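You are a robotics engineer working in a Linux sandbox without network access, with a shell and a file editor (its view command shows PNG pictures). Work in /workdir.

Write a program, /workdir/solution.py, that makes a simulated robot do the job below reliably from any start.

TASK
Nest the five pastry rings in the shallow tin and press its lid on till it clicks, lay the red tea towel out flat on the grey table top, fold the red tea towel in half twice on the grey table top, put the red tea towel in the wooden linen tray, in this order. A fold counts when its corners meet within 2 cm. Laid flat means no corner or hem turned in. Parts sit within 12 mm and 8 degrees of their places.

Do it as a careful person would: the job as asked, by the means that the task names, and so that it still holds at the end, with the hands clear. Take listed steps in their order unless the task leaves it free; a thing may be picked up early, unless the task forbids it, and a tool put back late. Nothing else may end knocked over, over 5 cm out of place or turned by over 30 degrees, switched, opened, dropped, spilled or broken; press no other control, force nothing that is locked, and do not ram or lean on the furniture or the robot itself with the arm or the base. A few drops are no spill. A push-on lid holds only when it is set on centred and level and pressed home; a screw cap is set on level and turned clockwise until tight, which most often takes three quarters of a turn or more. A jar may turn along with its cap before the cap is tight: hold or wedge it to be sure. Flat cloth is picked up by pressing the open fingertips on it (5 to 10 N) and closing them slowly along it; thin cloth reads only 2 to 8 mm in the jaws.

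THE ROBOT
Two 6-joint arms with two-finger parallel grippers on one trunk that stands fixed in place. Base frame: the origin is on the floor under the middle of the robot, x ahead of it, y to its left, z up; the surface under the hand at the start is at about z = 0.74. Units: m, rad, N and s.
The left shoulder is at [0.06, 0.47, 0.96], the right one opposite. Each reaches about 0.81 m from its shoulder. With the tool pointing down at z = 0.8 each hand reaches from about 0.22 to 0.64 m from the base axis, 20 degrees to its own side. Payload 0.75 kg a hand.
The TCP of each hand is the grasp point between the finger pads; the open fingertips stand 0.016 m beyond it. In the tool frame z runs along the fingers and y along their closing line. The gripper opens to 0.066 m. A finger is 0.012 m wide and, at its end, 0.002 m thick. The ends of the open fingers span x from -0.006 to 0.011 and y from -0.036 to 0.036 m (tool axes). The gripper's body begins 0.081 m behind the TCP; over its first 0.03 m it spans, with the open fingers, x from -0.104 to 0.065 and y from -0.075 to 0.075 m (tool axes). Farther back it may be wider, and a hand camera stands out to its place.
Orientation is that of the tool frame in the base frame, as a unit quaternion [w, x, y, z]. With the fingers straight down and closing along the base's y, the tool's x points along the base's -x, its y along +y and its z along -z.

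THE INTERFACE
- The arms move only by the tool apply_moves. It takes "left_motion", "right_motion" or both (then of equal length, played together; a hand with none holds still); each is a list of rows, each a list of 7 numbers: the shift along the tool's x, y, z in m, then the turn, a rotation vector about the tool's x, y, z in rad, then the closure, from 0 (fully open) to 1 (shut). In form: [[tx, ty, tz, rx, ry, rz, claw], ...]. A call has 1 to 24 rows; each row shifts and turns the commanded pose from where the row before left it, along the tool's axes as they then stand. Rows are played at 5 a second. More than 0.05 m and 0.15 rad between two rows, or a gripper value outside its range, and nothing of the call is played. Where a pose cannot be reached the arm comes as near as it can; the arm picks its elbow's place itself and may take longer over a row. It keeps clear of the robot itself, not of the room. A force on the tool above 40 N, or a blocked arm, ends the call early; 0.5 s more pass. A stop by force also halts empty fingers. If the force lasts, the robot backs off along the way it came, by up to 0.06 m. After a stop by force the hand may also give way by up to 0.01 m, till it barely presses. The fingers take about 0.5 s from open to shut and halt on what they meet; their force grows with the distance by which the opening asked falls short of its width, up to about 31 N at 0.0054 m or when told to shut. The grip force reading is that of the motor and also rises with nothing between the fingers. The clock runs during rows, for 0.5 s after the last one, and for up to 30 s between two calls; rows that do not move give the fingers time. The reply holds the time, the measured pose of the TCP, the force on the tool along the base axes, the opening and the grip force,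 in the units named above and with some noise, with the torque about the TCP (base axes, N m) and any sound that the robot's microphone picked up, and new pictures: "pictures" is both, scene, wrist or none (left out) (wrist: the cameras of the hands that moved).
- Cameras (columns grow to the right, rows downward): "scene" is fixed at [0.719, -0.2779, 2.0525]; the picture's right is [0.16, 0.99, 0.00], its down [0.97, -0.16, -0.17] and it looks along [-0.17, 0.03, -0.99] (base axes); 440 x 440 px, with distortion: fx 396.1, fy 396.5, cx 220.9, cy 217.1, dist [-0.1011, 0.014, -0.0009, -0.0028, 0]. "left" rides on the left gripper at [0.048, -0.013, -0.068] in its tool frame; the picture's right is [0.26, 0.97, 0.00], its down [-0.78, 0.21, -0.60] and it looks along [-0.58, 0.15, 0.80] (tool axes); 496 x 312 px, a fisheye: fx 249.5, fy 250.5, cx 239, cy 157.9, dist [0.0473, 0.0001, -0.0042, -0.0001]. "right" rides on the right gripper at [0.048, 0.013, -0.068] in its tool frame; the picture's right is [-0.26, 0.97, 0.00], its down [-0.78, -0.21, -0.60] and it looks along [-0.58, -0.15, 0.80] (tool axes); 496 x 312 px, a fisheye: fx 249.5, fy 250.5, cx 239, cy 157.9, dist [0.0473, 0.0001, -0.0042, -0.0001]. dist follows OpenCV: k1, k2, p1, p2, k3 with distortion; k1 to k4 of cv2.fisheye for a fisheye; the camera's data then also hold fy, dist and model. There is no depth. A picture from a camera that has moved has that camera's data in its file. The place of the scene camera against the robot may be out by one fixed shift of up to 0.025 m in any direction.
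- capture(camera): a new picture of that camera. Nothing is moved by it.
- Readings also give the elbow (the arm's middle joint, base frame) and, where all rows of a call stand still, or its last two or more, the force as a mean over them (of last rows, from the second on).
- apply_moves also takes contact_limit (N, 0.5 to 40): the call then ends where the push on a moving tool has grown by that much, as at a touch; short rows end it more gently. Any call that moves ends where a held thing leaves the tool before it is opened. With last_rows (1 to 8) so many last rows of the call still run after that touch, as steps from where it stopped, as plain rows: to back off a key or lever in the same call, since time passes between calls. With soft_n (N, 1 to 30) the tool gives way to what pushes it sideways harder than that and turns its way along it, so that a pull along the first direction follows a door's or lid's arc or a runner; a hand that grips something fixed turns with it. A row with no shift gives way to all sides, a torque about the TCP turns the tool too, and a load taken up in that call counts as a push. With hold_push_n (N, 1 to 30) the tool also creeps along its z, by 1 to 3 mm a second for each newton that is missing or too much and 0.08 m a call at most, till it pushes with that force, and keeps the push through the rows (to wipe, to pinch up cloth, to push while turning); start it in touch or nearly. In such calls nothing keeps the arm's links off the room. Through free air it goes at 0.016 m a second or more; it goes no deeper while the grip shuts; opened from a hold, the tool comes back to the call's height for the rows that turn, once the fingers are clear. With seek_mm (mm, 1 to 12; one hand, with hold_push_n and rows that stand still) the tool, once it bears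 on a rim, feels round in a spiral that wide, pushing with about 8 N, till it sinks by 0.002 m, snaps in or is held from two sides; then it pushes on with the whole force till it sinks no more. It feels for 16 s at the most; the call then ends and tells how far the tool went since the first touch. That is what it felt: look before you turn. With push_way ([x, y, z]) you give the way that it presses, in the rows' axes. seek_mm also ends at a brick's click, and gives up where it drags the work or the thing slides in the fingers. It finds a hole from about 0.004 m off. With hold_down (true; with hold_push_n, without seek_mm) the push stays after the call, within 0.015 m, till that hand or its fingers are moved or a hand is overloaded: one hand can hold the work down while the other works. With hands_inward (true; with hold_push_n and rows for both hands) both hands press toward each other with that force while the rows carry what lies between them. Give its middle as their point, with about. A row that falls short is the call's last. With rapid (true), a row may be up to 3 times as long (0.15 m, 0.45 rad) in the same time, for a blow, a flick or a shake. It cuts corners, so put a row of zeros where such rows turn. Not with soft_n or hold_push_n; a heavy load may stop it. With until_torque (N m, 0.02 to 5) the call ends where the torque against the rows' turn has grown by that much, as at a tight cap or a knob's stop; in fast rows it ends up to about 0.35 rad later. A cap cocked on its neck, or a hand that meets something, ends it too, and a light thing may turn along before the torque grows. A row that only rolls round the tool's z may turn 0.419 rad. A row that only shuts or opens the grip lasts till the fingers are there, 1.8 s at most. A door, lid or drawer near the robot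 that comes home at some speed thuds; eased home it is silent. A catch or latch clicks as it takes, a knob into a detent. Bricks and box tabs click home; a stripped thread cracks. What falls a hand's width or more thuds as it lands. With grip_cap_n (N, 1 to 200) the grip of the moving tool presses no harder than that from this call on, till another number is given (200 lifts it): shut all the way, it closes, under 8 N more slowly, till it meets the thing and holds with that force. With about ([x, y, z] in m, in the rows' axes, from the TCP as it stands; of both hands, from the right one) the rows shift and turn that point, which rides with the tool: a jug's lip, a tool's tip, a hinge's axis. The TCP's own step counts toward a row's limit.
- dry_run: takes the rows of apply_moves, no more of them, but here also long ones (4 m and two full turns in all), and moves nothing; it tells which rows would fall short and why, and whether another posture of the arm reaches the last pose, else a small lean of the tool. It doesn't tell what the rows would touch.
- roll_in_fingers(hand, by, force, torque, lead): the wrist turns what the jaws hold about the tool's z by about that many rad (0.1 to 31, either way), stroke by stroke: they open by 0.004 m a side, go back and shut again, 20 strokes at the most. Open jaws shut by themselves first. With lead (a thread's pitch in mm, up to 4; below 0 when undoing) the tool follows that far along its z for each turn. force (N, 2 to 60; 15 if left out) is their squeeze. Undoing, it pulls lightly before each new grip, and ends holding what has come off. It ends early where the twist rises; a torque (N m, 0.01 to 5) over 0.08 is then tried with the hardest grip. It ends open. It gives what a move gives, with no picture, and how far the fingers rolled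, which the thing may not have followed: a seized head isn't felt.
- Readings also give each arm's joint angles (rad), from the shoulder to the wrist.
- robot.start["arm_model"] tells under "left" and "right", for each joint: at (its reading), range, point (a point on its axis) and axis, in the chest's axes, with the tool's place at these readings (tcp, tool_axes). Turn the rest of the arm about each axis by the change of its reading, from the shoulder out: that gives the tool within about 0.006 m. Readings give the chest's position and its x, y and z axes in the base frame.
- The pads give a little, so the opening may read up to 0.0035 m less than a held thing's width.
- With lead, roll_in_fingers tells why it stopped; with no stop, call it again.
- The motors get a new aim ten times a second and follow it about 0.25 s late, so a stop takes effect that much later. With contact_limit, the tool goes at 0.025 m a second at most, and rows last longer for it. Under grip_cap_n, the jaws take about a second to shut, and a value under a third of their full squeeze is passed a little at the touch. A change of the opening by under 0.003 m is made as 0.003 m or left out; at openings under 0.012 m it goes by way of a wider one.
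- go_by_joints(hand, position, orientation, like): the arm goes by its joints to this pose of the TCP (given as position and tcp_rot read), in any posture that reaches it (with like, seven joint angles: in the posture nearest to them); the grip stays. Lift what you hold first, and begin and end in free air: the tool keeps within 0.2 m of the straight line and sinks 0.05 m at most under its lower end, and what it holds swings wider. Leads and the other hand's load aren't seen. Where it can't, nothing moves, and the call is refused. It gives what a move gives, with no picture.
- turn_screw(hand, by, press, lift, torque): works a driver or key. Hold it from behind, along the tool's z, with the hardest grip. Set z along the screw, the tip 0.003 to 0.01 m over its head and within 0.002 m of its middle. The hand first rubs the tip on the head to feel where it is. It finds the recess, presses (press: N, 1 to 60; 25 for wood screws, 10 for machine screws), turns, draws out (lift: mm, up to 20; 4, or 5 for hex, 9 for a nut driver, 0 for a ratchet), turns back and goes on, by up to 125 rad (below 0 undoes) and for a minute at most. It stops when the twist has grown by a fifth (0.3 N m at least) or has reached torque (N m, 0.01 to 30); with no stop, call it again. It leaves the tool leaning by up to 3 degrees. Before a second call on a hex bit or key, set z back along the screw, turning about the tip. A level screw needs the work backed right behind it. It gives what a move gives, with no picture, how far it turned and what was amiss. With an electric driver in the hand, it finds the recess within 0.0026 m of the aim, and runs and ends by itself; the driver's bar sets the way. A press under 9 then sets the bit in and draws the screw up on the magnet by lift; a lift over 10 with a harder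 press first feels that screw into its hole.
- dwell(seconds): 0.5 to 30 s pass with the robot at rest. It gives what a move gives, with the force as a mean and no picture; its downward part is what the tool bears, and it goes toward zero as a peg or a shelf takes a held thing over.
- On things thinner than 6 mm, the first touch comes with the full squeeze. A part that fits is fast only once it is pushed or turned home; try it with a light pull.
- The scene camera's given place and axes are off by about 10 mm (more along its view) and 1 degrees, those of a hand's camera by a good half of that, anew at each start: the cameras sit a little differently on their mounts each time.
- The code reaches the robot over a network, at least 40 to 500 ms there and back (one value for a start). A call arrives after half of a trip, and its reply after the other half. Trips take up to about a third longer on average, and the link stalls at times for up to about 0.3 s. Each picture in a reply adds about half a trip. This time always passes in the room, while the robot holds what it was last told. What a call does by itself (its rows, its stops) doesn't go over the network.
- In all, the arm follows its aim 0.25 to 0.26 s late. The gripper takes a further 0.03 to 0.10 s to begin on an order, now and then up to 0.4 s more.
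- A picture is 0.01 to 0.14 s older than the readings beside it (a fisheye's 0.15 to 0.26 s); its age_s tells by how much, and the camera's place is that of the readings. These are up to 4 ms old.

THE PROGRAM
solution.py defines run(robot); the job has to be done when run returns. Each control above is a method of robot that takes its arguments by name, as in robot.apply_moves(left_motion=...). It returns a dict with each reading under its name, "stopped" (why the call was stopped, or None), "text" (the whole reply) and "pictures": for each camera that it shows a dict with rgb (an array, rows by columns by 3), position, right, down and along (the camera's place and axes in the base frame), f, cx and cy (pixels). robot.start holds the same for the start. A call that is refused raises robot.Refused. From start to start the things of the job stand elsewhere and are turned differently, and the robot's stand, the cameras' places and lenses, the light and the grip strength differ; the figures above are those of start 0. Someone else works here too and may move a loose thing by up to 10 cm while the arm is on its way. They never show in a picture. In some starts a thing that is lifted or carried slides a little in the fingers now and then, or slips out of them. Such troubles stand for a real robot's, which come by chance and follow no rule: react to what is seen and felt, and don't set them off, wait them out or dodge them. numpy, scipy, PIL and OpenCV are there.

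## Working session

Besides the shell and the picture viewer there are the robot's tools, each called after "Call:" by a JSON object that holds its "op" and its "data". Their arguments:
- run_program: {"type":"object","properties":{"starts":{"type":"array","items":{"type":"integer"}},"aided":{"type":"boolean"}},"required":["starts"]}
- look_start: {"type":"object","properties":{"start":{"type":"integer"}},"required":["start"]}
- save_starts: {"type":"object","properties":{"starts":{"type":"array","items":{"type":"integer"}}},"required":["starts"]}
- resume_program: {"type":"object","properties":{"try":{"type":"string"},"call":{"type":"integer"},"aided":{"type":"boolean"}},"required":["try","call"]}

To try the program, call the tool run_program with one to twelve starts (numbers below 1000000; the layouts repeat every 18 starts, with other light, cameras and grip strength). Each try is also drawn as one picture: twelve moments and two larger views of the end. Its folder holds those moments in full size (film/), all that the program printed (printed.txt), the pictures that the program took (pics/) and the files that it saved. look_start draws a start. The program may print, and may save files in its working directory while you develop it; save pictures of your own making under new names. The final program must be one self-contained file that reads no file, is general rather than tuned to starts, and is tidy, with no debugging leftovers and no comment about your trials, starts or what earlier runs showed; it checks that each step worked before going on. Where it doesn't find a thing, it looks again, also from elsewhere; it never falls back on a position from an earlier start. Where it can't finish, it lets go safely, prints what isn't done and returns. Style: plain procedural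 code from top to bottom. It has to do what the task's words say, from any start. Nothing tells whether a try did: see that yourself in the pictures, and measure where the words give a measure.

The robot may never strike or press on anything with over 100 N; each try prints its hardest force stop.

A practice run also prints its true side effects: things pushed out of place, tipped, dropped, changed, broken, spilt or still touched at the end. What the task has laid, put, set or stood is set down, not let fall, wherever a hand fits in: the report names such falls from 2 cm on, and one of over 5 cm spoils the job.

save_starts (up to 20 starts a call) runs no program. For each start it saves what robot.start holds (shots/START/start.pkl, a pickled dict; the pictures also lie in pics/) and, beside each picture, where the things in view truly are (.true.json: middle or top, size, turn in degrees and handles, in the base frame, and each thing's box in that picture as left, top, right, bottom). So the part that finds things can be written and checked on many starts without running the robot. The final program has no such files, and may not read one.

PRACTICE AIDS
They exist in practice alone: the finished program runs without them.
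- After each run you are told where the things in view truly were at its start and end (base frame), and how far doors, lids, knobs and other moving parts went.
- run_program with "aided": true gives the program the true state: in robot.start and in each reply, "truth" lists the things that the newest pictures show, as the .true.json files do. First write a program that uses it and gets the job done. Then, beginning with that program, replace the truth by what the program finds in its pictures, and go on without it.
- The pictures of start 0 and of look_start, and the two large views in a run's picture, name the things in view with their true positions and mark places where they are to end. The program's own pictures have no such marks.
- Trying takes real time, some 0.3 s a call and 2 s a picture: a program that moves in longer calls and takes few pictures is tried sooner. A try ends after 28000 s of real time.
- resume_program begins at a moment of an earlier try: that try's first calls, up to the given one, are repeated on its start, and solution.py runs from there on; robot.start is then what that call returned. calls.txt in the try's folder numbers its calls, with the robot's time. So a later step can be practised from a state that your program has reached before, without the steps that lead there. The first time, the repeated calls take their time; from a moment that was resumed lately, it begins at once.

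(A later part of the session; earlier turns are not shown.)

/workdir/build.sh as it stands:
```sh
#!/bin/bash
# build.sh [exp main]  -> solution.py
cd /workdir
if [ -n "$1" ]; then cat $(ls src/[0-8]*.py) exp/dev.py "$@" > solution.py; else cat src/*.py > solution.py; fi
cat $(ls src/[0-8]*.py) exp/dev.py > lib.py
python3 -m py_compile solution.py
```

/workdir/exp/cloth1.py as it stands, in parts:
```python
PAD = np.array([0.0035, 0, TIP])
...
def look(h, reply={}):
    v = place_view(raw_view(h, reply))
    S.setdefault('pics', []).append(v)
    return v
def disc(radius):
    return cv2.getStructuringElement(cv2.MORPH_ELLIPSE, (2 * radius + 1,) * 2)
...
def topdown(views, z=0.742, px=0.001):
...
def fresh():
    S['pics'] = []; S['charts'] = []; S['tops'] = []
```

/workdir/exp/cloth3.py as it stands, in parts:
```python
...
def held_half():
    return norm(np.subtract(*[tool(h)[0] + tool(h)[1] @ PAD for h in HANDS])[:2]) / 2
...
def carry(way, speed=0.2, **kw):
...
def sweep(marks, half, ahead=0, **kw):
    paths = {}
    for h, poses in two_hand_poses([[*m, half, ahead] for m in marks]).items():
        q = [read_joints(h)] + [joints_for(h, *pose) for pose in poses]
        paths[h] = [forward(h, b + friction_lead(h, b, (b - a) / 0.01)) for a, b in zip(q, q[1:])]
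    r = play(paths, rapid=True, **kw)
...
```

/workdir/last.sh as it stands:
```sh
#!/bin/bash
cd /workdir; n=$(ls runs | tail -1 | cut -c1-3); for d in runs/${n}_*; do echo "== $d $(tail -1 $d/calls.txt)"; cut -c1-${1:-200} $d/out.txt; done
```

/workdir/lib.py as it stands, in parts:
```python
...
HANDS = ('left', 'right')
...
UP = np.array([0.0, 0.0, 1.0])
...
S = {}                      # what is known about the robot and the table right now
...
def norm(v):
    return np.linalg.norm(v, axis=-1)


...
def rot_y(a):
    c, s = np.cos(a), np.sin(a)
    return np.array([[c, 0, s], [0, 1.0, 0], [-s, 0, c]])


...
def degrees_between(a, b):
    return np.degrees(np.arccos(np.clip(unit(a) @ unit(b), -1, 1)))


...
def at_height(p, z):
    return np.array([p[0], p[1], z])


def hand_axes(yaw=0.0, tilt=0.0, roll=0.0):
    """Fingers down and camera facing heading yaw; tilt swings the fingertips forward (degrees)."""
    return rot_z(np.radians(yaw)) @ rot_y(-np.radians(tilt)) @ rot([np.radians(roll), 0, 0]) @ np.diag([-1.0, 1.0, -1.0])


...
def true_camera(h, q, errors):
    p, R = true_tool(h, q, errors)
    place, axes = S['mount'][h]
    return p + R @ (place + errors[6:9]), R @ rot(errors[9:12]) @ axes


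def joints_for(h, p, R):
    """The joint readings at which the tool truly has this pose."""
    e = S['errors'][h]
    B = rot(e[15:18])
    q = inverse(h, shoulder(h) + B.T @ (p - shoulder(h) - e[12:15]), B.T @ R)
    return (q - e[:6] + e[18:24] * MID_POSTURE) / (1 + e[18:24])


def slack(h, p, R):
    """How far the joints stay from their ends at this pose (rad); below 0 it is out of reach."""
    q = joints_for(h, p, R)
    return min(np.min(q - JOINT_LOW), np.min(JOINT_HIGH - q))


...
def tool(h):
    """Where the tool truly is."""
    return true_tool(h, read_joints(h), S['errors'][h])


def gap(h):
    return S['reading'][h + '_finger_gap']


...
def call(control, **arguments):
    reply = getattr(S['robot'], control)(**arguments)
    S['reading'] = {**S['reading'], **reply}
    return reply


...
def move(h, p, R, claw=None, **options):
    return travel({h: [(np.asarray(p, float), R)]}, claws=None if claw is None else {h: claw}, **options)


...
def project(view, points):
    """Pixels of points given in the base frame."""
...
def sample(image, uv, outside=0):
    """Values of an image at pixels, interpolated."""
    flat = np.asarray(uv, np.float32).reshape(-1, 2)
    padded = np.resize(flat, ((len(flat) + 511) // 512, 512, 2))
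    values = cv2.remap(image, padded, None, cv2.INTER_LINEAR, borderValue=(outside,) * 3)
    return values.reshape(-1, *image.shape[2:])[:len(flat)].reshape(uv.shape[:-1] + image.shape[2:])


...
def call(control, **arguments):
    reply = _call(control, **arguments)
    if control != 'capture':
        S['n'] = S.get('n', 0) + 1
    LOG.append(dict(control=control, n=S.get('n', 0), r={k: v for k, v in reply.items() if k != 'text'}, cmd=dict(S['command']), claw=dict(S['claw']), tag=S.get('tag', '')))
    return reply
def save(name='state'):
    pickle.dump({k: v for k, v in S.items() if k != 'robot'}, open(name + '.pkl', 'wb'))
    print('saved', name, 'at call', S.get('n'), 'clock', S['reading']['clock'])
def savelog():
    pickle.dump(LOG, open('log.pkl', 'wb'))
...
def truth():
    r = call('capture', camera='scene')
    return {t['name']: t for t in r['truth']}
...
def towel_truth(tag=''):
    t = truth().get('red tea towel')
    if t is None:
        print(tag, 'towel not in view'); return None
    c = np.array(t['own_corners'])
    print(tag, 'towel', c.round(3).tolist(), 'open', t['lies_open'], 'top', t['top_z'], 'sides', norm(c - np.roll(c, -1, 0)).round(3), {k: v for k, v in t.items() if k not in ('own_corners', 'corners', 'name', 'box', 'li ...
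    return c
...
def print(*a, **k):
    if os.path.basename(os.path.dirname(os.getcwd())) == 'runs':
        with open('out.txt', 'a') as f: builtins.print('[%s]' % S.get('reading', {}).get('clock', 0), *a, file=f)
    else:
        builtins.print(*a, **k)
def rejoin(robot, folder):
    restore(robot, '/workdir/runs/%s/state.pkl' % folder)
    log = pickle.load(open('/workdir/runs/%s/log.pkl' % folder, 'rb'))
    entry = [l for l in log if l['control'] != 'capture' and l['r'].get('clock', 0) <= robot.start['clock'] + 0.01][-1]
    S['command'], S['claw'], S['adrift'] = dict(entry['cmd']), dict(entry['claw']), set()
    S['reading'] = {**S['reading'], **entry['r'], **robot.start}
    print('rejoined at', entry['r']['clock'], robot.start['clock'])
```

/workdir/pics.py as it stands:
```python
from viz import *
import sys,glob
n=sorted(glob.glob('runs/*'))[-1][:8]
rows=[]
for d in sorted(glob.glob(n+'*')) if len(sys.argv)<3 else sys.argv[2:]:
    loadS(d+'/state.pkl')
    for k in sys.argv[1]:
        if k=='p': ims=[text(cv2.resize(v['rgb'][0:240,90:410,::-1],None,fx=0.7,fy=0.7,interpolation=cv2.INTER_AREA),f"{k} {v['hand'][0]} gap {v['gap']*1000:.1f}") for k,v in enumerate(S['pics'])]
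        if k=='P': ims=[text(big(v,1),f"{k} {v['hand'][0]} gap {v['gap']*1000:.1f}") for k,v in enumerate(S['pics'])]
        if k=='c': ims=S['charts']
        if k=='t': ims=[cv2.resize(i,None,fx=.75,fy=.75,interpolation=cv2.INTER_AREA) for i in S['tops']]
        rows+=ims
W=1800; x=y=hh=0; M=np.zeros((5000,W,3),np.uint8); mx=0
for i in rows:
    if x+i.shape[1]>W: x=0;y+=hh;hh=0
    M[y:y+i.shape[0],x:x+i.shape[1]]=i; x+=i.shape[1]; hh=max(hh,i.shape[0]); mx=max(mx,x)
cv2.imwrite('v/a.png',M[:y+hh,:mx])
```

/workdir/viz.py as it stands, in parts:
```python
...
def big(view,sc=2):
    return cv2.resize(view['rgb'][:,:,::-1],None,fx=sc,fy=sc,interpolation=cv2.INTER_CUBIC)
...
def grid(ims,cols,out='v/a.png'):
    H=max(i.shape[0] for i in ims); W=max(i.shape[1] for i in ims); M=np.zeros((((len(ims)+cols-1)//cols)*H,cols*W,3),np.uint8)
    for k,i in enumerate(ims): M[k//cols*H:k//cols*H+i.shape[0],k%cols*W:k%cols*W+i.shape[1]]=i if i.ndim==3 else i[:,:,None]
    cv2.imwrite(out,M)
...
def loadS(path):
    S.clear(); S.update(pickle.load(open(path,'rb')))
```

```bash
cd /workdir && cat t35.py; cat runs/024_start7/out.txt | cut -c1-260; cat > t36.py <<'E'
from viz import *
exec(open('exp/cloth1.py').read())
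loadS('runs/023_start7/state.pkl')
print(S.keys())
vs=S['top']
ims=[topdown([v],0.743,0.0007)[:,:,::-1] for v in vs]
grid(ims,2)
E
python3 t36.py
```

```text
from viz import *
exec(''.join(open('exp/cloth%d.py'%k).read() for k in (1,2,3,4)))
loadS('runs/024_start7/state.pkl')
ims=[]
for k in (0,1,2,3,6,7,8,9):
    v=S['pics'][k]; p,R=v['tool']; tip=p+R@PAD; h=v['hand']
    along=unit(R[:,1]*[1,1,0]); along*=np.sign(along[0]); inward=np.cross(UP,along)*-SIDE[h]
    z=0.743
    s,r,w=profile(v,tip,along,inward,(-.1,.1),(-.04,.06),z)
    ims.append(np.clip(r*180*w,0,255).astype(np.uint8))
    print(k,h,tip,[np.round(phase(v,tip,along,inward,sp,(-.005,.03),z,per),4) for sp in ((-.07,.07),(-.08,-.025),(.025,.08)) for per in (0.04,)],[round(phase(v,tip,along,inward,(-.09,.09),(-.005,.03),z,per)[1],2) for per in (.038,.039,.04,.041,.042)])
grid([cv2.resize(i,None,fx=1.5,fy=3) for i in ims],2)
[184.0] rejoined at 183.7 184.0
[192.6] flat towel [[0.225, 0.056, 0.741], [0.222, -0.294, 0.741], [0.731, -0.308, 0.743], [0.735, 0.045, 0.741]] open 1.0 top 0.751 sides [0.35  0.509 0.353 0.51 ] {}
[192.6] level axes right [ 0.4769 -0.287   0.743 ] -91.57551812644236 0 0.5002684403082842
[192.6] level axes left [0.4797 0.0365 0.743 ] -91.23559974391745 10 0.06995383661081944
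[204.6] press right 204.6 at [ 0.4781 -0.29    0.7615] err [1.3 0.5 2.5] F [-7.7, -3.2, 10.3] gap 0.0538 0.2
[204.6] press left 204.6 at [0.4843 0.0316 0.7623] err [ 4.6 -4.3  2.9] F [7.0, -6.9, 12.2] gap 0.0538 0.1
[209.2] shut right 209.2 at [ 0.4802 -0.2892  0.7614] err [3.4 1.3 2.4] F [-5.5, -1.8, 9.0] gap 0.0085 3.1
[209.2] shut left 209.2 at [0.484  0.0311 0.7628] err [ 4.3 -4.8  3.4] F [-6.3, 6.9, 11.8] gap 0.0047 7.2
[220.3] lifted right 220.3 at [ 0.4769 -0.2905  0.781 ] err [ 0.1  0.  22. ] F [7.7, 4.1, -4.3] gap 0.0025 16.7
[220.3] lifted left 220.3 at [0.4803 0.0348 0.7845] err [ 0.6 -1.1 25.2] F [14.0, -13.5, -4.2] gap 0.0023 25.4
[220.3] pinched towel [[0.25, 0.061, 0.741], [0.239, -0.294, 0.741], [0.703, -0.31, 0.743], [0.713, 0.043, 0.741]] open 0.93 top 0.781 sides [0.355 0.464 0.353 0.463] {}
[220.3] saved mid at call 139 clock 220.3
[220.3] 0.16216158819094353
[220.3] least slack [np.float64(0.12), np.float64(0.49)]
[225.2] carried [array([-0.002, -0.001, -0.001]), array([-0.   , -0.   , -0.003])] [0.0025, 0.0025]
[225.2] hang towel [[0.428, 0.064, 0.8], [0.432, -0.29, 0.795], [0.445, -0.298, 0.798], [0.456, 0.049, 0.798]] open 0.07 top 1.053 sides [0.354 0.016 0.347 0.032] {}
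[225.2] saved mid_hang at call 140 clock 225.2
[225.2] least slack [np.float64(0.11), np.float64(0.15)]
[233.4] carried [array([ 0.001,  0.   , -0.004]), array([ 0.003,  0.   , -0.004])] [0.0025, 0.0025]
[233.4] turned towel [[0.217, -0.284, 0.774], [0.569, -0.29, 0.748], [0.586, -0.274, 0.757], [0.239, -0.279, 0.757]] open 0.07 top 1.009 sides [0.353 0.025 0.347 0.028] {}
[233.4] least slack [np.float64(0.13), np.float64(0.1)]
[237.1] laid towel [[0.237, -0.236, 0.741], [0.592, -0.235, 0.741], [0.608, -0.209, 0.741], [0.257, -0.235, 0.741]] open 0.5 top 0.777 sides [0.355 0.031 0.352 0.02 ] {}
[242.4] fold 1 towel [[0.239, -0.235, 0.741], [0.593, -0.235, 0.741], [0.61, -0.208, 0.741], [0.258, -0.233, 0.741]] open 0.52 top 0.758 sides [0.354 0.032 0.353 0.019] {}
[249.8] fold 1 towel [[0.239, -0.235, 0.741], [0.593, -0.235, 0.741], [0.61, -0.208, 0.741], [0.258, -0.233, 0.741]] open 0.52 top 0.758 sides [0.354 0.032 0.353 0.019] {}
[249.8] saved half at call 147 clock 249.8
[249.8] level axes right [ 0.4244 -0.2098  0.743 ] -87.97196000838697 0 0.5184389226516951
[249.8] level axes left [0.4169 0.0001 0.743 ] -87.97196000838697 4 0.06930219124211212
[262.5] press right 262.5 at [ 0.4268 -0.2133  0.762 ] err [ 2.3 -0.   3. ] F [-4.3, -5.2, 11.0] gap 0.0545 0.0
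[262.5] press left 262.5 at [ 0.4205 -0.0066  0.7619] err [ 3.5 -4.3  2.7] F [3.9, -4.1, 13.8] gap 0.0544 0.1
[266.9] shut right 266.9 at [ 0.4261 -0.2105  0.7618] err [1.7 2.8 2.8] F [1.8, 1.8, 10.5] gap 0.0059 16.2
[266.9] shut left 266.9 at [ 0.4203 -0.0076  0.7621] err [ 3.3 -5.3  2.9] F [-6.8, 7.6, 12.6] gap 0.0041 8.3
[271.8] lifted right 271.8 at [ 0.425  -0.2119  0.783 ] err [ 0.5  1.4 24. ] F [4.6, 5.6, -4.8] gap 0.0058 16.9
[271.8] lifted left 271.8 at [ 0.4139 -0.0066  0.7841] err [-3.1 -4.3 24.9] F [11.2, -15.3, -5.0] gap 0.0022 25.0
[271.8] pinched towel [[0.264, -0.234, 0.741], [0.573, -0.23, 0.741], [0.593, -0.206, 0.741], [0.282, -0.234, 0.741]] open 0.45 top 0.783 sides [0.309 0.031 0.312 0.018] {}
[271.8] saved mid2 at call 157 clock 271.8
[271.8] 0.10212612674518474
[271.8] least slack [np.float64(0.11), np.float64(0.32)]
[276.9] carried [array([-0.001, -0.002,  0.021]), array([ 0.   ,  0.003, -0.006])] [0.0022, 0.0058]
[276.9] hang towel [[0.555, -0.202, 0.772], [0.562, -0.206, 0.772], [0.563, -0.203, 0.751], [0.56, -0.22, 0.785]] open 0.09 top 0.977 sides [0.008 0.021 0.038 0.023] {}
[276.9] saved mid_hang2 at call 158 clock 276.9
[276.9] least slack [np.float64(0.13), np.float64(0.44)]
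[280.1] laid towel [[0.446, -0.222, 0.741], [0.467, -0.23, 0.744], [0.485, -0.222, 0.741], [0.439, -0.236, 0.742]] open 0.26 top 0.774 sides [0.023 0.02  0.048 0.016] {}
[284.7] fold 2 towel [[0.447, -0.222, 0.741], [0.468, -0.23, 0.744], [0.485, -0.222, 0.741], [0.44, -0.236, 0.742]] open 0.28 top 0.773 sides [0.023 0.019 0.047 0.016] {}
[284.7] 0.047
[290.3] saved state at call 163 clock 290.3
dict_keys(['reading', 'adrift', 'command', 'claw', 'errors', 'lead', 'mount', 'fingers', 'views', 'pics', 'charts', 'tops', 'grey', 'table', 'n', 'last aim', 'top', 'lean'])
```

View /workdir/v/a.png

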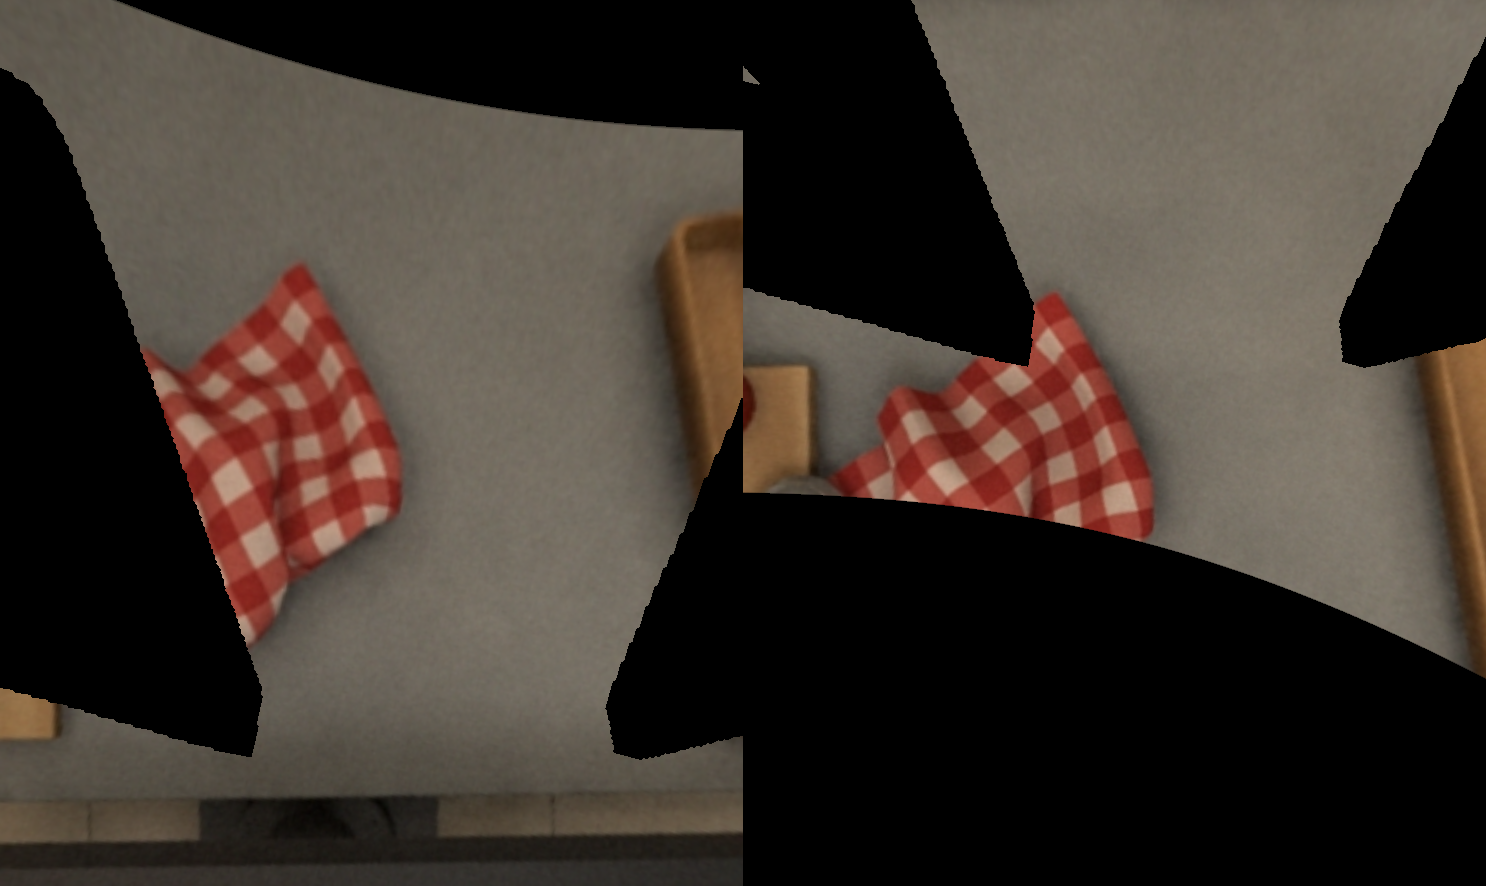

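```bash
cd /workdir && ls runs/023_start7 runs/023_start7/pics | head -50; cat > t36.py <<'E'
from viz import *
exec(open('exp/cloth1.py').read())
loadS('runs/023_start7/state.pkl')
print(len(S['tops']), [t.shape for t in S['tops']])
grid(S['tops'],3)
E
python3 t36.py
```

```text
runs/023_start7:
calls.txt
film
film.png
half.pkl
log.pkl
mid.pkl
mid2.pkl
mid_hang.pkl
mid_hang2.pkl
out.txt
pics
printed.txt
solution.py
state.pkl

runs/023_start7/pics:
114_scene.json
114_scene.png
116_scene.json
116_scene.png
121_scene.json
121_scene.png
129_right.json
129_right.png
130_left.json
130_left.png
135_left.json
135_left.png
135_right.json
135_right.png
136_scene.json
136_scene.png
138_scene.json
138_scene.png
140_scene.json
140_scene.png
142_scene.json
142_scene.png
145_scene.json
145_scene.png
150_right.json
150_right.png
152_right.json
152_right.png
153_scene.json
153_scene.png
163_left.json
163_left.png
164_right.json
2 [(620, 520, 3), (620, 520, 3)]
```

View /workdir/v/a.png

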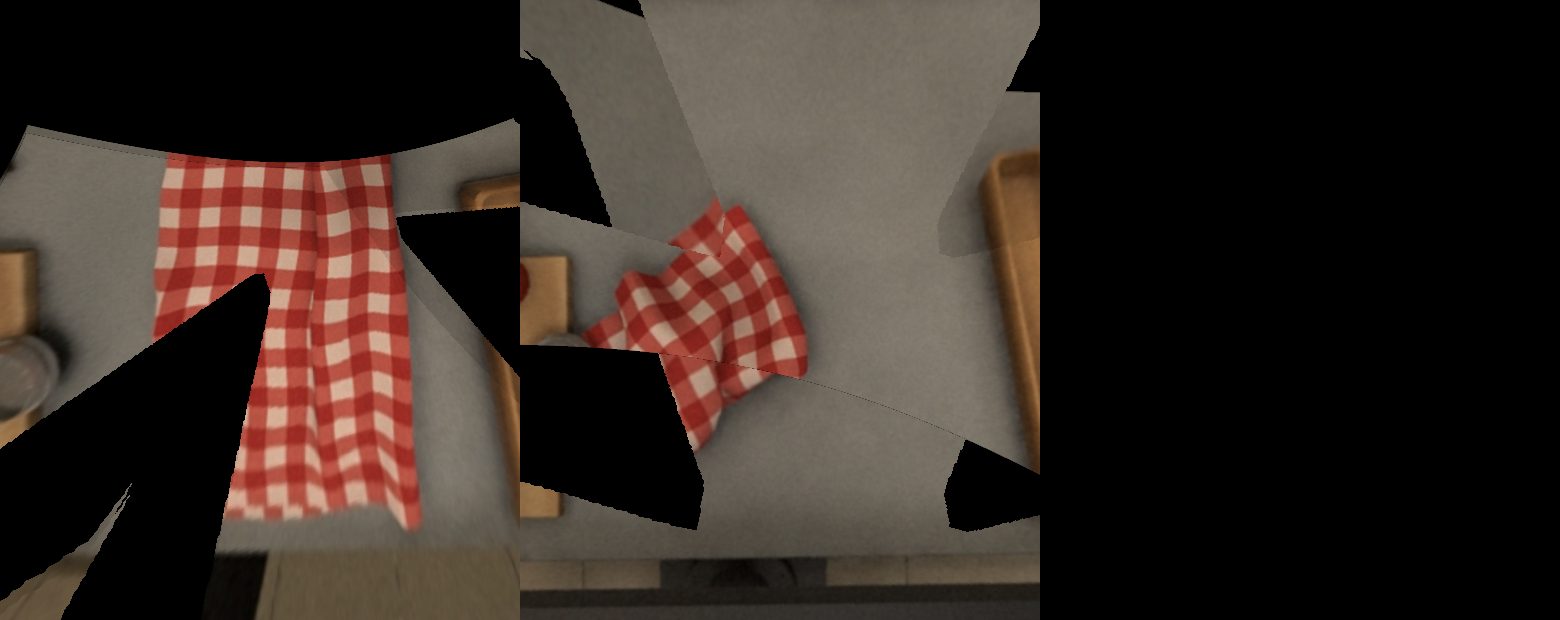

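```bash
cd /workdir && cat > exp/view.py <<'E'
def free_pixels(h):
    return 1 - cv2.dilate(S['fingers'][h], disc(6)).astype(np.float32)
def best_view(h, points, heights=(0.25, 0.3, 0.35), yaws=range(-90, 91, 30)):
    lens = next(v for v in S['views'] if v['hand'] == h)
    middle, best = points.mean(0), (-9, None)
    free = free_pixels(h); free[:6] = free[-6:] = free[:, :6] = free[:, -6:] = 0
    for yaw in yaws:
        for tilt in (-35, -20, -5, 10):
            R = hand_axes(yaw, tilt)
            for height in heights:
                for dx in (-0.15, -0.075, 0, 0.075):
                    for dy in (-0.12, -0.06, 0, 0.06, 0.12):
                        p = at_height(middle + [dx, dy, 0], S['table'] + height)
                        if p[0] < 0.24 or slack(h, p, R) < 0.1: continue
                        place, axes = true_camera(h, joints_for(h, p, R), S['errors'][h])
                        seen = sample(free, project(dict(lens, place=place, axes=axes), points)) > 0.99
                        d = points - place
                        score = np.mean(seen * (1 + 0.1 * np.log(-d[:, 2] / norm(d) ** 3)))
                        if score > best[0]: best = (score, (p, R), seen.mean(), yaw, tilt)
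    print('view', h, best[0], best[1][0], best[2:])
    return best[1]
def patch(low, high, n=7):
    x, y = np.meshgrid(np.linspace(low[0], high[0], n), np.linspace(low[1], high[1], n))
    return np.c_[x.ravel(), y.ravel(), np.full(n * n, S['table'])]
E
cat > exp/e20.py <<'E'
def run(robot):
    rejoin(robot, '023_start7'); fresh()
    z = S['table'] = 0.742; y = -0.12; S['lean'] = 0
    move('left', [0.3, 0.3, 1.0], hand_axes(-30), claw=0)
    for low, high in (((0.2, -0.33), (0.77, 0.08)), ((0.2, -0.33), (0.5, 0.08)), ((0.5, -0.33), (0.77, 0.08))):
        look('right', move('right', *best_view('right', patch(low, high)), claw=0, rest=2, pictures='wrist'))
    move('right', [0.35, -0.4, 1.0], hand_axes(0))
    for low, high in (((0.2, -0.33), (0.77, 0.08)), ((0.2, -0.05), (0.77, 0.08))):
        look('left', move('left', *best_view('left', patch(low, high)), claw=0, rest=2, pictures='wrist'))
    c = towel_truth('flat')
    save(); savelog()
E
./build.sh exp/cloth1.py exp/cloth2.py exp/cloth3.py exp/cloth4.py exp/view.py exp/e20.py
```

```text
(no output)
```

Call:
{"op": "resume_program", "data": {"try": "023_start7", "call": 94, "aided": true}}

```text
start 7: the program ran to its end; ended at 215 s after 9 calls; force stops 0; side effects: none; picture: runs/025_start7/film.png
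truly, at the start (base frame, m): shallow tin middle [0.401, 0.094, 0.759], turned -3.0 degrees; purple pastry ring middle [0.465, 0.269, 0.767], turned 14.0 degrees; blue pastry ring middle [0.29, 0.167, 0.767], turned -96.0 degrees; green pastry ring middle [0.25, 0.262, 0.767], turned -18.0 degrees; yellow pastry ring middle [0.323, 0.269, 0.767], turned -131.0 degrees; red pastry ring middle [0.487, 0.156, 0.767], turned 73.0 degrees; deep tin lid middle [0.595, 0.187, 0.775], turned 37.0 degrees; red tea towel middle [0.437, -0.121, 0.757], its own corners [[0.315, -0.047, 0.77], [0.35, -0.241, 0.741], [0.578, -0.209, 0.755], [0.561, -0.054, 0.741]], 25% lying open; grey table top top [0.598, -0.123, 0.74], turned -90.0 degrees; linen tray top [0.422, -0.475, 0.746], turned -81.0 degrees; pastry board middle [0.378, 0.187, 0.746], turned -90.0 degrees; wooden coaster middle [0.614, 0.172, 0.744], turned -68.0 degrees; wooden linen tray middle [0.422, -0.475, 0.757], turned -81.0 degrees; blue washing tub middle [0.632, 0.391, 0.772], turned -90.0 degrees
truly, at the end (base frame, m): shallow tin middle [0.401, 0.094, 0.759], turned -3.0 degrees; purple pastry ring middle [0.465, 0.269, 0.767], turned 14.0 degrees; blue pastry ring middle [0.29, 0.167, 0.767], turned -96.0 degrees; green pastry ring middle [0.25, 0.262, 0.767], turned -18.0 degrees; yellow pastry ring middle [0.323, 0.269, 0.767], turned -131.0 degrees; red pastry ring middle [0.487, 0.156, 0.767], turned 73.0 degrees; deep tin lid middle [0.595, 0.187, 0.775], turned 37.0 degrees; red tea towel middle [0.483, -0.128, 0.741], its own corners [[0.225, 0.056, 0.741], [0.222, -0.294, 0.741], [0.731, -0.308, 0.743], [0.735, 0.045, 0.741]], 100% lying open; grey table top top [0.598, -0.123, 0.74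], turned -90.0 degrees; linen tray top [0.422, -0.475, 0.746], turned -81.0 degrees; wooden linen tray middle [0.422, -0.475, 0.757], turned -81.0 degrees; pastry board middle [0.378, 0.187, 0.746], turned -90.0 degrees; wooden coaster middle [0.614, 0.172, 0.744], turned -68.0 degrees
```

```bash
cd /workdir && ./last.sh; cat > t36.py <<'E'
from viz import *
loadS('runs/025_start7/state.pkl')
def top(v,z=0.742,px=0.0012):
    x, y = np.meshgrid(np.arange(0.80, 0.16, -px), np.arange(0.12, -0.36, -px), indexing='ij')
    return sample(v['rgb'],project(v,np.stack([x,y,0*x+z],-1)))[:,:,::-1]
grid([top(v) for v in S['pics']]+[big(S['pics'][0],0.8)],3)
E
python3 t36.py
```

```text
== runs/025_start7 103 214.6 s capture
[184.0] rejoined at 183.7 184.0
[187.3] view right 0.8951064942004551 [ 0.335 -0.125  1.042] (np.float64(0.7959183673469388), 0, -20)
[191.3] view right 1.079060165365099 [ 0.35  -0.005  1.042] (np.float64(0.9387755102040817), -90, -20)
[196.2] view right 1.0038386049486128 [ 0.485 -0.245  0.992] (np.float64(0.8775510204081632), 60, -5)
[207.1] view left 0.7730968126118397 [ 0.335 -0.005  1.042] (np.float64(0.6938775510204082), -90, 10)
[211.0] view left 1.1272615524062755 [0.335 0.135 1.042] (np.float64(1.0), -90, 10)
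[214.0] flat towel [[0.225, 0.056, 0.741], [0.222, -0.294, 0.741], [0.731, -0.308, 0.743], [0.735, 0.045, 0.741]] open 1.0 top 0.751 sides [0.35  0.509 0.353 0.51 ] {}
[214.0] saved state at call 131 clock 214.0
```

View /workdir/v/a.png

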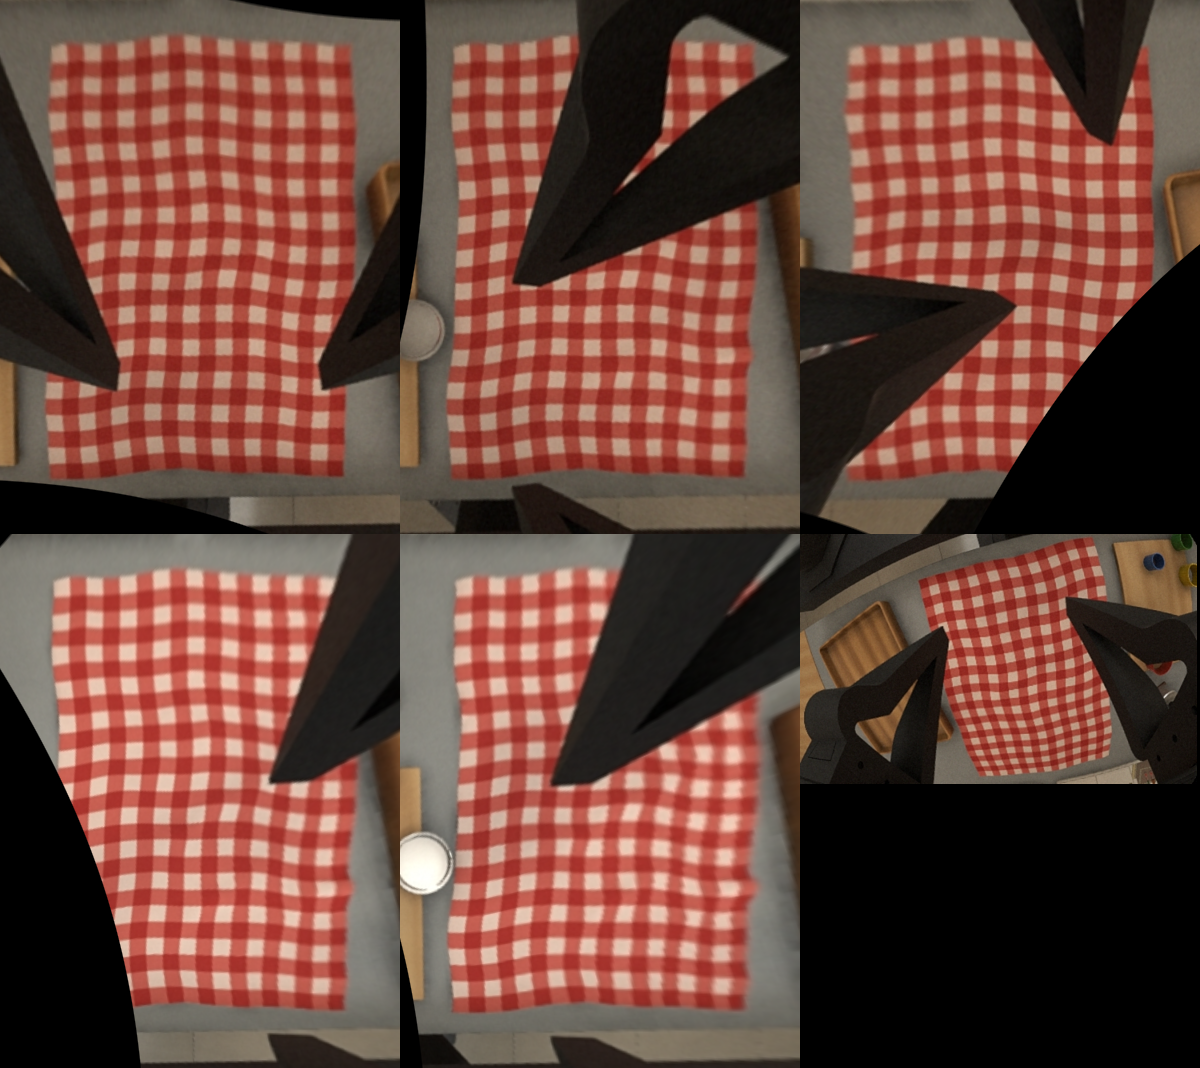

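```bash
cd /workdir && grep -n " 22[0-9]\.\| 23[0-4]\." runs/024_start7/calls.txt; cat > exp/e21.py <<'E'
def pairs(tag):
    t = truth().get('red tea towel')
    if t is None: print(tag, 'not seen'); return
    c = np.array(t['own_corners'])
    print(tag, 'D-A', ((c[3] - c[0]) * 1000).round(), 'C-B', ((c[2] - c[1]) * 1000).round(), 'A', c[0], 'B', c[1], 'gaps', [gap(h) for h in HANDS])
    return c
def run(robot):
    rejoin(robot, '024_start7'); fresh()
    z = S['table'] = 0.742; y = -0.12; S['lean'] = 0
    half = 0.162
    carry([((0.44, y, z + 0.33), half, 0)], rest=4)
    for k in range(4):
        pairs('hang'); call('dwell', seconds=0.7)
    look('left'); look('right')
    sweep([(0.44, y, z + 0.33 + u) for u in (0.02, -0.01, 0.02, -0.01, 0.02, -0.01, 0, 0, 0, 0, 0)], half)
    for k in range(2):
        pairs('bounced'); call('dwell', seconds=0.7)
    for d in (-0.015, 0.003, 0.006):
        carry([((0.44, y, z + 0.33), half + d, 0)], rest=8)
        pairs('half %.3f' % d); print(held_half())
    carry([((0.44, y, z + 0.33), half, 0)], rest=8)
    sweep([(0.44, y + u, z + 0.33) for u in (0.015, -0.015, 0.015, -0.015, 0.015, -0.015, 0, 0, 0, 0, 0)], half)
    for k in range(3):
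        pairs('wiggled'); call('dwell', seconds=0.7)
    x = 0.42
    carry([((x, -0.16, z + 0.33), half, 90), ((x, -0.275, z + 0.31), half, 90)], rest=6)
    for k in range(3):
        pairs('turned'); call('dwell', seconds=0.7)
    save(); savelog()
E
./build.sh exp/cloth1.py exp/cloth2.py exp/cloth3.py exp/cloth4.py exp/view.py exp/e21.py
```

```text
113:113 220.3 s apply_moves
114:114 221.1 s capture
115:115 225.2 s apply_moves
116:116 225.6 s capture
117:117 231.6 s apply_moves
118:118 233.4 s apply_moves
119:119 233.8 s capture
```

Call:
{"op": "resume_program", "data": {"try": "024_start7", "call": 115, "aided": true}}

```text
start 7: the program ran to its end; ended at 282 s after 38 calls; force stops 0; side effects: gingham is still touched; picture: runs/026_start7/film.png
truly, at the start (base frame, m): shallow tin middle [0.401, 0.094, 0.759], turned -3.0 degrees; purple pastry ring middle [0.465, 0.269, 0.767], turned 14.0 degrees; blue pastry ring middle [0.29, 0.167, 0.767], turned -96.0 degrees; green pastry ring middle [0.25, 0.262, 0.767], turned -18.0 degrees; yellow pastry ring middle [0.323, 0.269, 0.767], turned -131.0 degrees; red pastry ring middle [0.487, 0.156, 0.767], turned 73.0 degrees; deep tin lid middle [0.595, 0.187, 0.775], turned 37.0 degrees; red tea towel middle [0.437, -0.121, 0.757], its own corners [[0.315, -0.047, 0.77], [0.35, -0.241, 0.741], [0.578, -0.209, 0.755], [0.561, -0.054, 0.741]], 25% lying open; grey table top top [0.598, -0.123, 0.74], turned -90.0 degrees; linen tray top [0.422, -0.475, 0.746], turned -81.0 degrees; pastry board middle [0.378, 0.187, 0.746], turned -90.0 degrees; wooden coaster middle [0.614, 0.172, 0.744], turned -68.0 degrees; wooden linen tray middle [0.422, -0.475, 0.757], turned -81.0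 degrees; blue washing tub middle [0.632, 0.391, 0.772], turned -90.0 degrees
truly, at the end (base frame, m): shallow tin middle [0.401, 0.094, 0.759], turned -3.0 degrees; purple pastry ring middle [0.465, 0.269, 0.767], turned 14.0 degrees; blue pastry ring middle [0.29, 0.167, 0.767], turned -96.0 degrees; green pastry ring middle [0.25, 0.262, 0.767], turned -18.0 degrees; yellow pastry ring middle [0.323, 0.269, 0.767], turned -131.0 degrees; red pastry ring middle [0.487, 0.156, 0.767], turned 73.0 degrees; deep tin lid middle [0.595, 0.187, 0.775], turned 37.0 degrees; red tea towel middle [0.409, -0.285, 0.934], its own corners [[0.218, -0.296, 0.825], [0.571, -0.284, 0.805], [0.591, -0.272, 0.815], [0.243, -0.274, 0.808]], 9% lying open; grey table top top [0.598, -0.123, 0.74], turned -90.0 degrees; linen tray top [0.422, -0.475, 0.746], turned -81.0 degrees; icing leaflet middle [0.887, -0.353, 0.873], turned -90.0 degrees; wooden linen tray middle [0.422, -0.475, 0.757], turned -81.0 degrees
```

```bash
cd /workdir && ./last.sh | grep -v "slack\|carried"; python3 pics.py P
```

```text
== runs/026_start7 153 281.9 s dwell
[225.2] rejoined at 225.2 225.2
[227.5] hang D-A [ 28. -13.   2.] C-B [11. -5.  5.] A [0.434 0.07  0.835] B [ 0.435 -0.284  0.822] gaps [0.0025, 0.0025]
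[229.7] hang D-A [ 27. -12.   2.] C-B [11. -4.  5.] A [0.434 0.07  0.836] B [ 0.435 -0.284  0.822] gaps [0.0025, 0.0025]
[231.9] hang D-A [ 27. -12.   2.] C-B [11. -5.  5.] A [0.434 0.07  0.836] B [ 0.435 -0.283  0.822] gaps [0.0025, 0.0025]
[234.0] hang D-A [ 27. -12.   2.] C-B [11. -5.  5.] A [0.434 0.071 0.837] B [ 0.435 -0.283  0.822] gaps [0.0025, 0.0025]
[240.4] bounced D-A [ 29. -14.   1.] C-B [12. -6.  5.] A [0.433 0.069 0.832] B [ 0.432 -0.285  0.821] gaps [0.0025, 0.0025]
[242.6] bounced D-A [ 27. -12.   1.] C-B [12. -6.  5.] A [0.432 0.068 0.832] B [ 0.433 -0.285  0.821] gaps [0.0025, 0.0025]
[247.8] half -0.015 D-A [ 19. -10.   3.] C-B [31. -4.  3.] A [0.443 0.064 0.834] B [ 0.43  -0.288  0.825] gaps [0.0025, 0.0025]
[247.8] 0.14656426137831374
[251.4] half 0.003 D-A [ 11. -14.   1.] C-B [11. -4.  5.] A [0.446 0.062 0.83 ] B [ 0.435 -0.291  0.826] gaps [0.0025, 0.0025]
[251.4] 0.16486744582295035
[254.9] half 0.006 D-A [  8. -14.  -1.] C-B [13. -4.  4.] A [0.447 0.057 0.824] B [ 0.432 -0.296  0.827] gaps [0.0025, 0.0025]
[254.9] 0.16461804864163776
[261.5] wiggled D-A [ 26. -12.   0.] C-B [15. -6.  4.] A [0.43  0.06  0.827] B [ 0.431 -0.295  0.826] gaps [0.0025, 0.0025]
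[263.6] wiggled D-A [ 28. -12.   0.] C-B [14. -7.  4.] A [0.429 0.06  0.827] B [ 0.432 -0.294  0.826] gaps [0.0025, 0.0025]
[265.8] wiggled D-A [ 28. -12.   1.] C-B [14. -6.  4.] A [0.429 0.06  0.827] B [ 0.432 -0.294  0.826] gaps [0.0025, 0.0025]
[275.5] turned D-A [ 25.  22. -18.] C-B [20. 12. 11.] A [ 0.218 -0.297  0.825] B [ 0.571 -0.284  0.804] gaps [0.0025, 0.0025]
[277.6] turned D-A [ 26.  22. -17.] C-B [20. 12. 11.] A [ 0.217 -0.296  0.825] B [ 0.571 -0.284  0.804] gaps [0.0025, 0.0025]
[279.7] turned D-A [ 26.  22. -17.] C-B [20. 12. 11.] A [ 0.217 -0.296  0.825] B [ 0.571 -0.284  0.804] gaps [0.0025, 0.0025]
[281.9] saved state at call 184 clock 281.9
```

View /workdir/v/a.png

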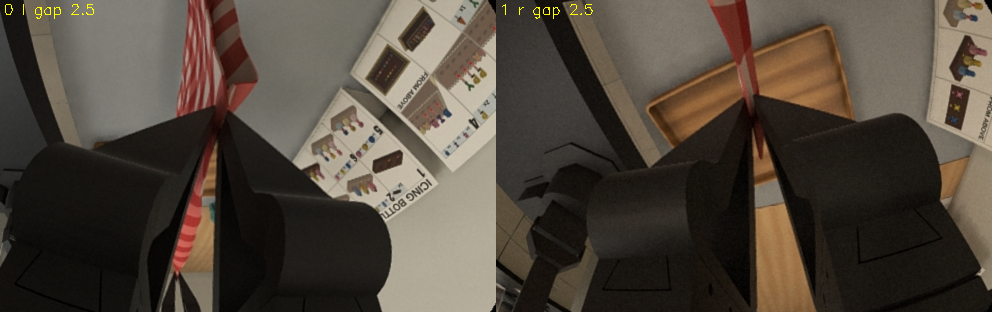

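```bash
cd /workdir && cat > exp/e22.py <<'E'
def pairs(tag):
    t = truth().get('red tea towel')
    if t is None: print(tag, 'not seen'); return
    c = np.array(t['own_corners'])
    print(tag, 'D-A', ((c[3] - c[0]) * 1000).round(), 'C-B', ((c[2] - c[1]) * 1000).round(), 'A', c[0], 'B', c[1], 'gaps', [gap(h) for h in HANDS], round(held_half(), 4))
    return c
def run(robot):
    rejoin(robot, '024_start7'); fresh()
    z = S['table'] = 0.742; y = -0.12; S['lean'] = 0
    half = 0.162
    carry([((0.40, y, z + 0.31), half, 0)], rest=4)
    pairs('hang')
    for h in HANDS:
        P, R = tool(h); tips = P + R @ PAD
        for a in (20, 40, 60, 80, 40, 0, -20, 0):
            Q = rot_y(-np.radians(a)) @ R
            if slack(h, tips - Q @ PAD, Q) < 0.02: print('skip', a); continue
            move(h, tips - Q @ PAD, Q, rest=6)
            pairs('%s roll %d' % (h, a))
    x = 0.42
    for yy in (0.0, -0.1, -0.2, -0.275, -0.1, 0.0):
        carry([((x, yy, z + 0.33), half, 90)], rest=8)
        pairs('turned %.2f tilt %d' % (yy, degrees_between(tool('left')[1][:, 2], -UP)))
    carry([((0.40, y, z + 0.31), half, 0)], rest=8)
    pairs('back')
    save(); savelog()
E
./build.sh exp/cloth1.py exp/cloth2.py exp/cloth3.py exp/cloth4.py exp/view.py exp/e22.py
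```

```text
(no output)
```

Call:
{"op": "resume_program", "data": {"try": "024_start7", "call": 115, "aided": true}}

```text
start 7: the program ran to its end; ended at 320 s after 46 calls; force stops 0; side effects: gingham is still touched; picture: runs/027_start7/film.png
truly, at the start (base frame, m): shallow tin middle [0.401, 0.094, 0.759], turned -3.0 degrees; purple pastry ring middle [0.465, 0.269, 0.767], turned 14.0 degrees; blue pastry ring middle [0.29, 0.167, 0.767], turned -96.0 degrees; green pastry ring middle [0.25, 0.262, 0.767], turned -18.0 degrees; yellow pastry ring middle [0.323, 0.269, 0.767], turned -131.0 degrees; red pastry ring middle [0.487, 0.156, 0.767], turned 73.0 degrees; deep tin lid middle [0.595, 0.187, 0.775], turned 37.0 degrees; red tea towel middle [0.437, -0.121, 0.757], its own corners [[0.315, -0.047, 0.77], [0.35, -0.241, 0.741], [0.578, -0.209, 0.755], [0.561, -0.054, 0.741]], 25% lying open; grey table top top [0.598, -0.123, 0.74], turned -90.0 degrees; linen tray top [0.422, -0.475, 0.746], turned -81.0 degrees; pastry board middle [0.378, 0.187, 0.746], turned -90.0 degrees; wooden coaster middle [0.614, 0.172, 0.744], turned -68.0 degrees; wooden linen tray middle [0.422, -0.475, 0.757], turned -81.0 degrees; blue washing tub middle [0.632, 0.391, 0.772], turned -90.0 degrees
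truly, at the end (base frame, m): shallow tin middle [0.401, 0.094, 0.759], turned -3.0 degrees; purple pastry ring middle [0.465, 0.269, 0.767], turned 14.0 degrees; blue pastry ring middle [0.29, 0.167, 0.767], turned -96.0 degrees; green pastry ring middle [0.25, 0.262, 0.767], turned -18.0 degrees; yellow pastry ring middle [0.323, 0.269, 0.767], turned -131.0 degrees; red pastry ring middle [0.487, 0.156, 0.767], turned 73.0 degrees; deep tin lid middle [0.595, 0.187, 0.775], turned 37.0 degrees; red tea towel middle [0.4, -0.122, 0.929], its own corners [[0.398, 0.062, 0.807], [0.388, -0.293, 0.807], [0.408, -0.302, 0.812], [0.418, 0.047, 0.804]], 6% lying open; grey table top top [0.598, -0.123, 0.74], turned -90.0 degrees; linen tray top [0.422, -0.475, 0.746], turned -81.0 degrees; pastry board middle [0.378, 0.187, 0.746], turned -90.0 degrees; wooden linen tray middle [0.422, -0.475, 0.757], turned -81.0 degrees; wooden coaster middle [0.614, 0.172, 0.744], turned -68.0 degrees
```

```bash
cd /workdir && ./last.sh | grep -v "slack\|carried"
```

```text
== runs/027_start7 161 319.4 s capture
[225.2] rejoined at 225.2 225.2
[227.7] hang D-A [  9. -15.  -5.] C-B [ 16. -11.   4.] A [0.405 0.066 0.813] B [ 0.396 -0.288  0.807] gaps [0.0025, 0.0025] 0.1616
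[231.6] left roll 20 D-A [ 18. -14.  -1.] C-B [16. -9.  4.] A [0.403 0.066 0.814] B [ 0.393 -0.288  0.807] gaps [0.0025, 0.0025] 0.1615
[235.5] left roll 40 D-A [ 38. -11.   4.] C-B [12. -5.  3.] A [0.387 0.063 0.812] B [ 0.392 -0.291  0.808] gaps [0.0025, 0.0025] 0.1611
[239.3] left roll 60 D-A [39. -7. 10.] C-B [13. -1.  3.] A [0.389 0.059 0.807] B [ 0.389 -0.295  0.808] gaps [0.0025, 0.0025] 0.1607
[243.2] left roll 80 D-A [35. -4. 19.] C-B [14.  2.  3.] A [0.394 0.062 0.811] B [ 0.39  -0.291  0.808] gaps [0.0025, 0.0025] 0.1613
[247.6] left roll 40 D-A [13. -9.  4.] C-B [12. -6.  3.] A [0.414 0.062 0.812] B [ 0.392 -0.29   0.808] gaps [0.0025, 0.0025] 0.1616
[252.1] left roll 0 D-A [  0. -13.  -6.] C-B [ 15. -11.   3.] A [0.419 0.064 0.815] B [ 0.391 -0.288  0.808] gaps [0.0025, 0.0025] 0.1616
[252.1] skip -20
[255.1] left roll 0 D-A [ -1. -13.  -7.] C-B [ 20. -12.   4.] A [0.421 0.057 0.807] B [ 0.39  -0.294  0.808] gaps [0.0025, 0.0025] 0.1602
[259.0] right roll 20 D-A [ -2. -17.  -7.] C-B [ 25. -15.   7.] A [0.421 0.059 0.807] B [ 0.39  -0.293  0.806] gaps [0.0025, 0.0025] 0.1605
[262.9] right roll 40 D-A [  4. -21.  -8.] C-B [ 26. -17.  13.] A [0.411 0.062 0.807] B [ 0.391 -0.292  0.804] gaps [0.0025, 0.0025] 0.1605
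[262.9] skip 60
[265.2] a move fell short: out of reach
[265.2] right roll 80 D-A [ 10. -23.  -7.] C-B [ 24. -20.  17.] A [0.404 0.063 0.808] B [ 0.396 -0.29   0.804] gaps [0.0025, 0.0025] 0.1596
[269.1] right roll 40 D-A [  5. -20.  -7.] C-B [ 24. -18.  14.] A [0.411 0.064 0.809] B [ 0.391 -0.289  0.801] gaps [0.0025, 0.0025] 0.1603
[273.5] right roll 0 D-A [  3. -16.  -7.] C-B [ 16. -13.   7.] A [0.415 0.064 0.81 ] B [ 0.392 -0.289  0.801] gaps [0.0025, 0.0025] 0.1601
[277.4] right roll -20 D-A [  2. -13.  -6.] C-B [ 24. -10.   3.] A [0.416 0.062 0.81 ] B [ 0.383 -0.29   0.804] gaps [0.0025, 0.0025] 0.1601
[281.2] right roll 0 D-A [  4. -15.  -6.] C-B [ 15. -12.   6.] A [0.413 0.061 0.81 ] B [ 0.39  -0.292  0.805] gaps [0.0025, 0.0025] 0.1607
[288.7] turned 0.00 tilt 2 D-A [ 25.  14. -11.] C-B [22. 10. 19.] A [ 0.223 -0.009  0.839] B [ 0.578 -0.008  0.822] gaps [0.0023, 0.0025] 0.1599
[293.2] turned -0.10 tilt 23 D-A [ 24.  13. -10.] C-B [19. 11. 15.] A [ 0.227 -0.109  0.836] B [ 0.582 -0.107  0.828] gaps [0.0023, 0.0025] 0.1605
[297.7] turned -0.20 tilt 47 D-A [ 23.  24. -13.] C-B [19. 11. 13.] A [ 0.22  -0.222  0.836] B [ 0.573 -0.204  0.814] gaps [0.0023, 0.0025] 0.1618
[302.0] turned -0.28 tilt 67 D-A [ 25.  23. -18.] C-B [20. 11. 11.] A [ 0.217 -0.299  0.844] B [ 0.571 -0.279  0.821] gaps [0.0023, 0.0025] 0.1623
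[307.1] turned -0.10 tilt 23 D-A [23. 20. -9.] C-B [19. 15. 14.] A [ 0.226 -0.115  0.837] B [ 0.58  -0.108  0.825] gaps [0.0023, 0.0025] 0.1596
[311.5] turned 0.00 tilt 2 D-A [24. 18. -9.] C-B [20. 11. 18.] A [ 0.224 -0.014  0.835] B [ 0.579 -0.01   0.817] gaps [0.0023, 0.0025] 0.159
[319.1] back D-A [ 20. -14.  -3.] C-B [20. -9.  5.] A [0.398 0.062 0.807] B [ 0.388 -0.293  0.807] gaps [0.0025, 0.0025] 0.1619
[319.1] saved state at call 187 clock 319.1
```

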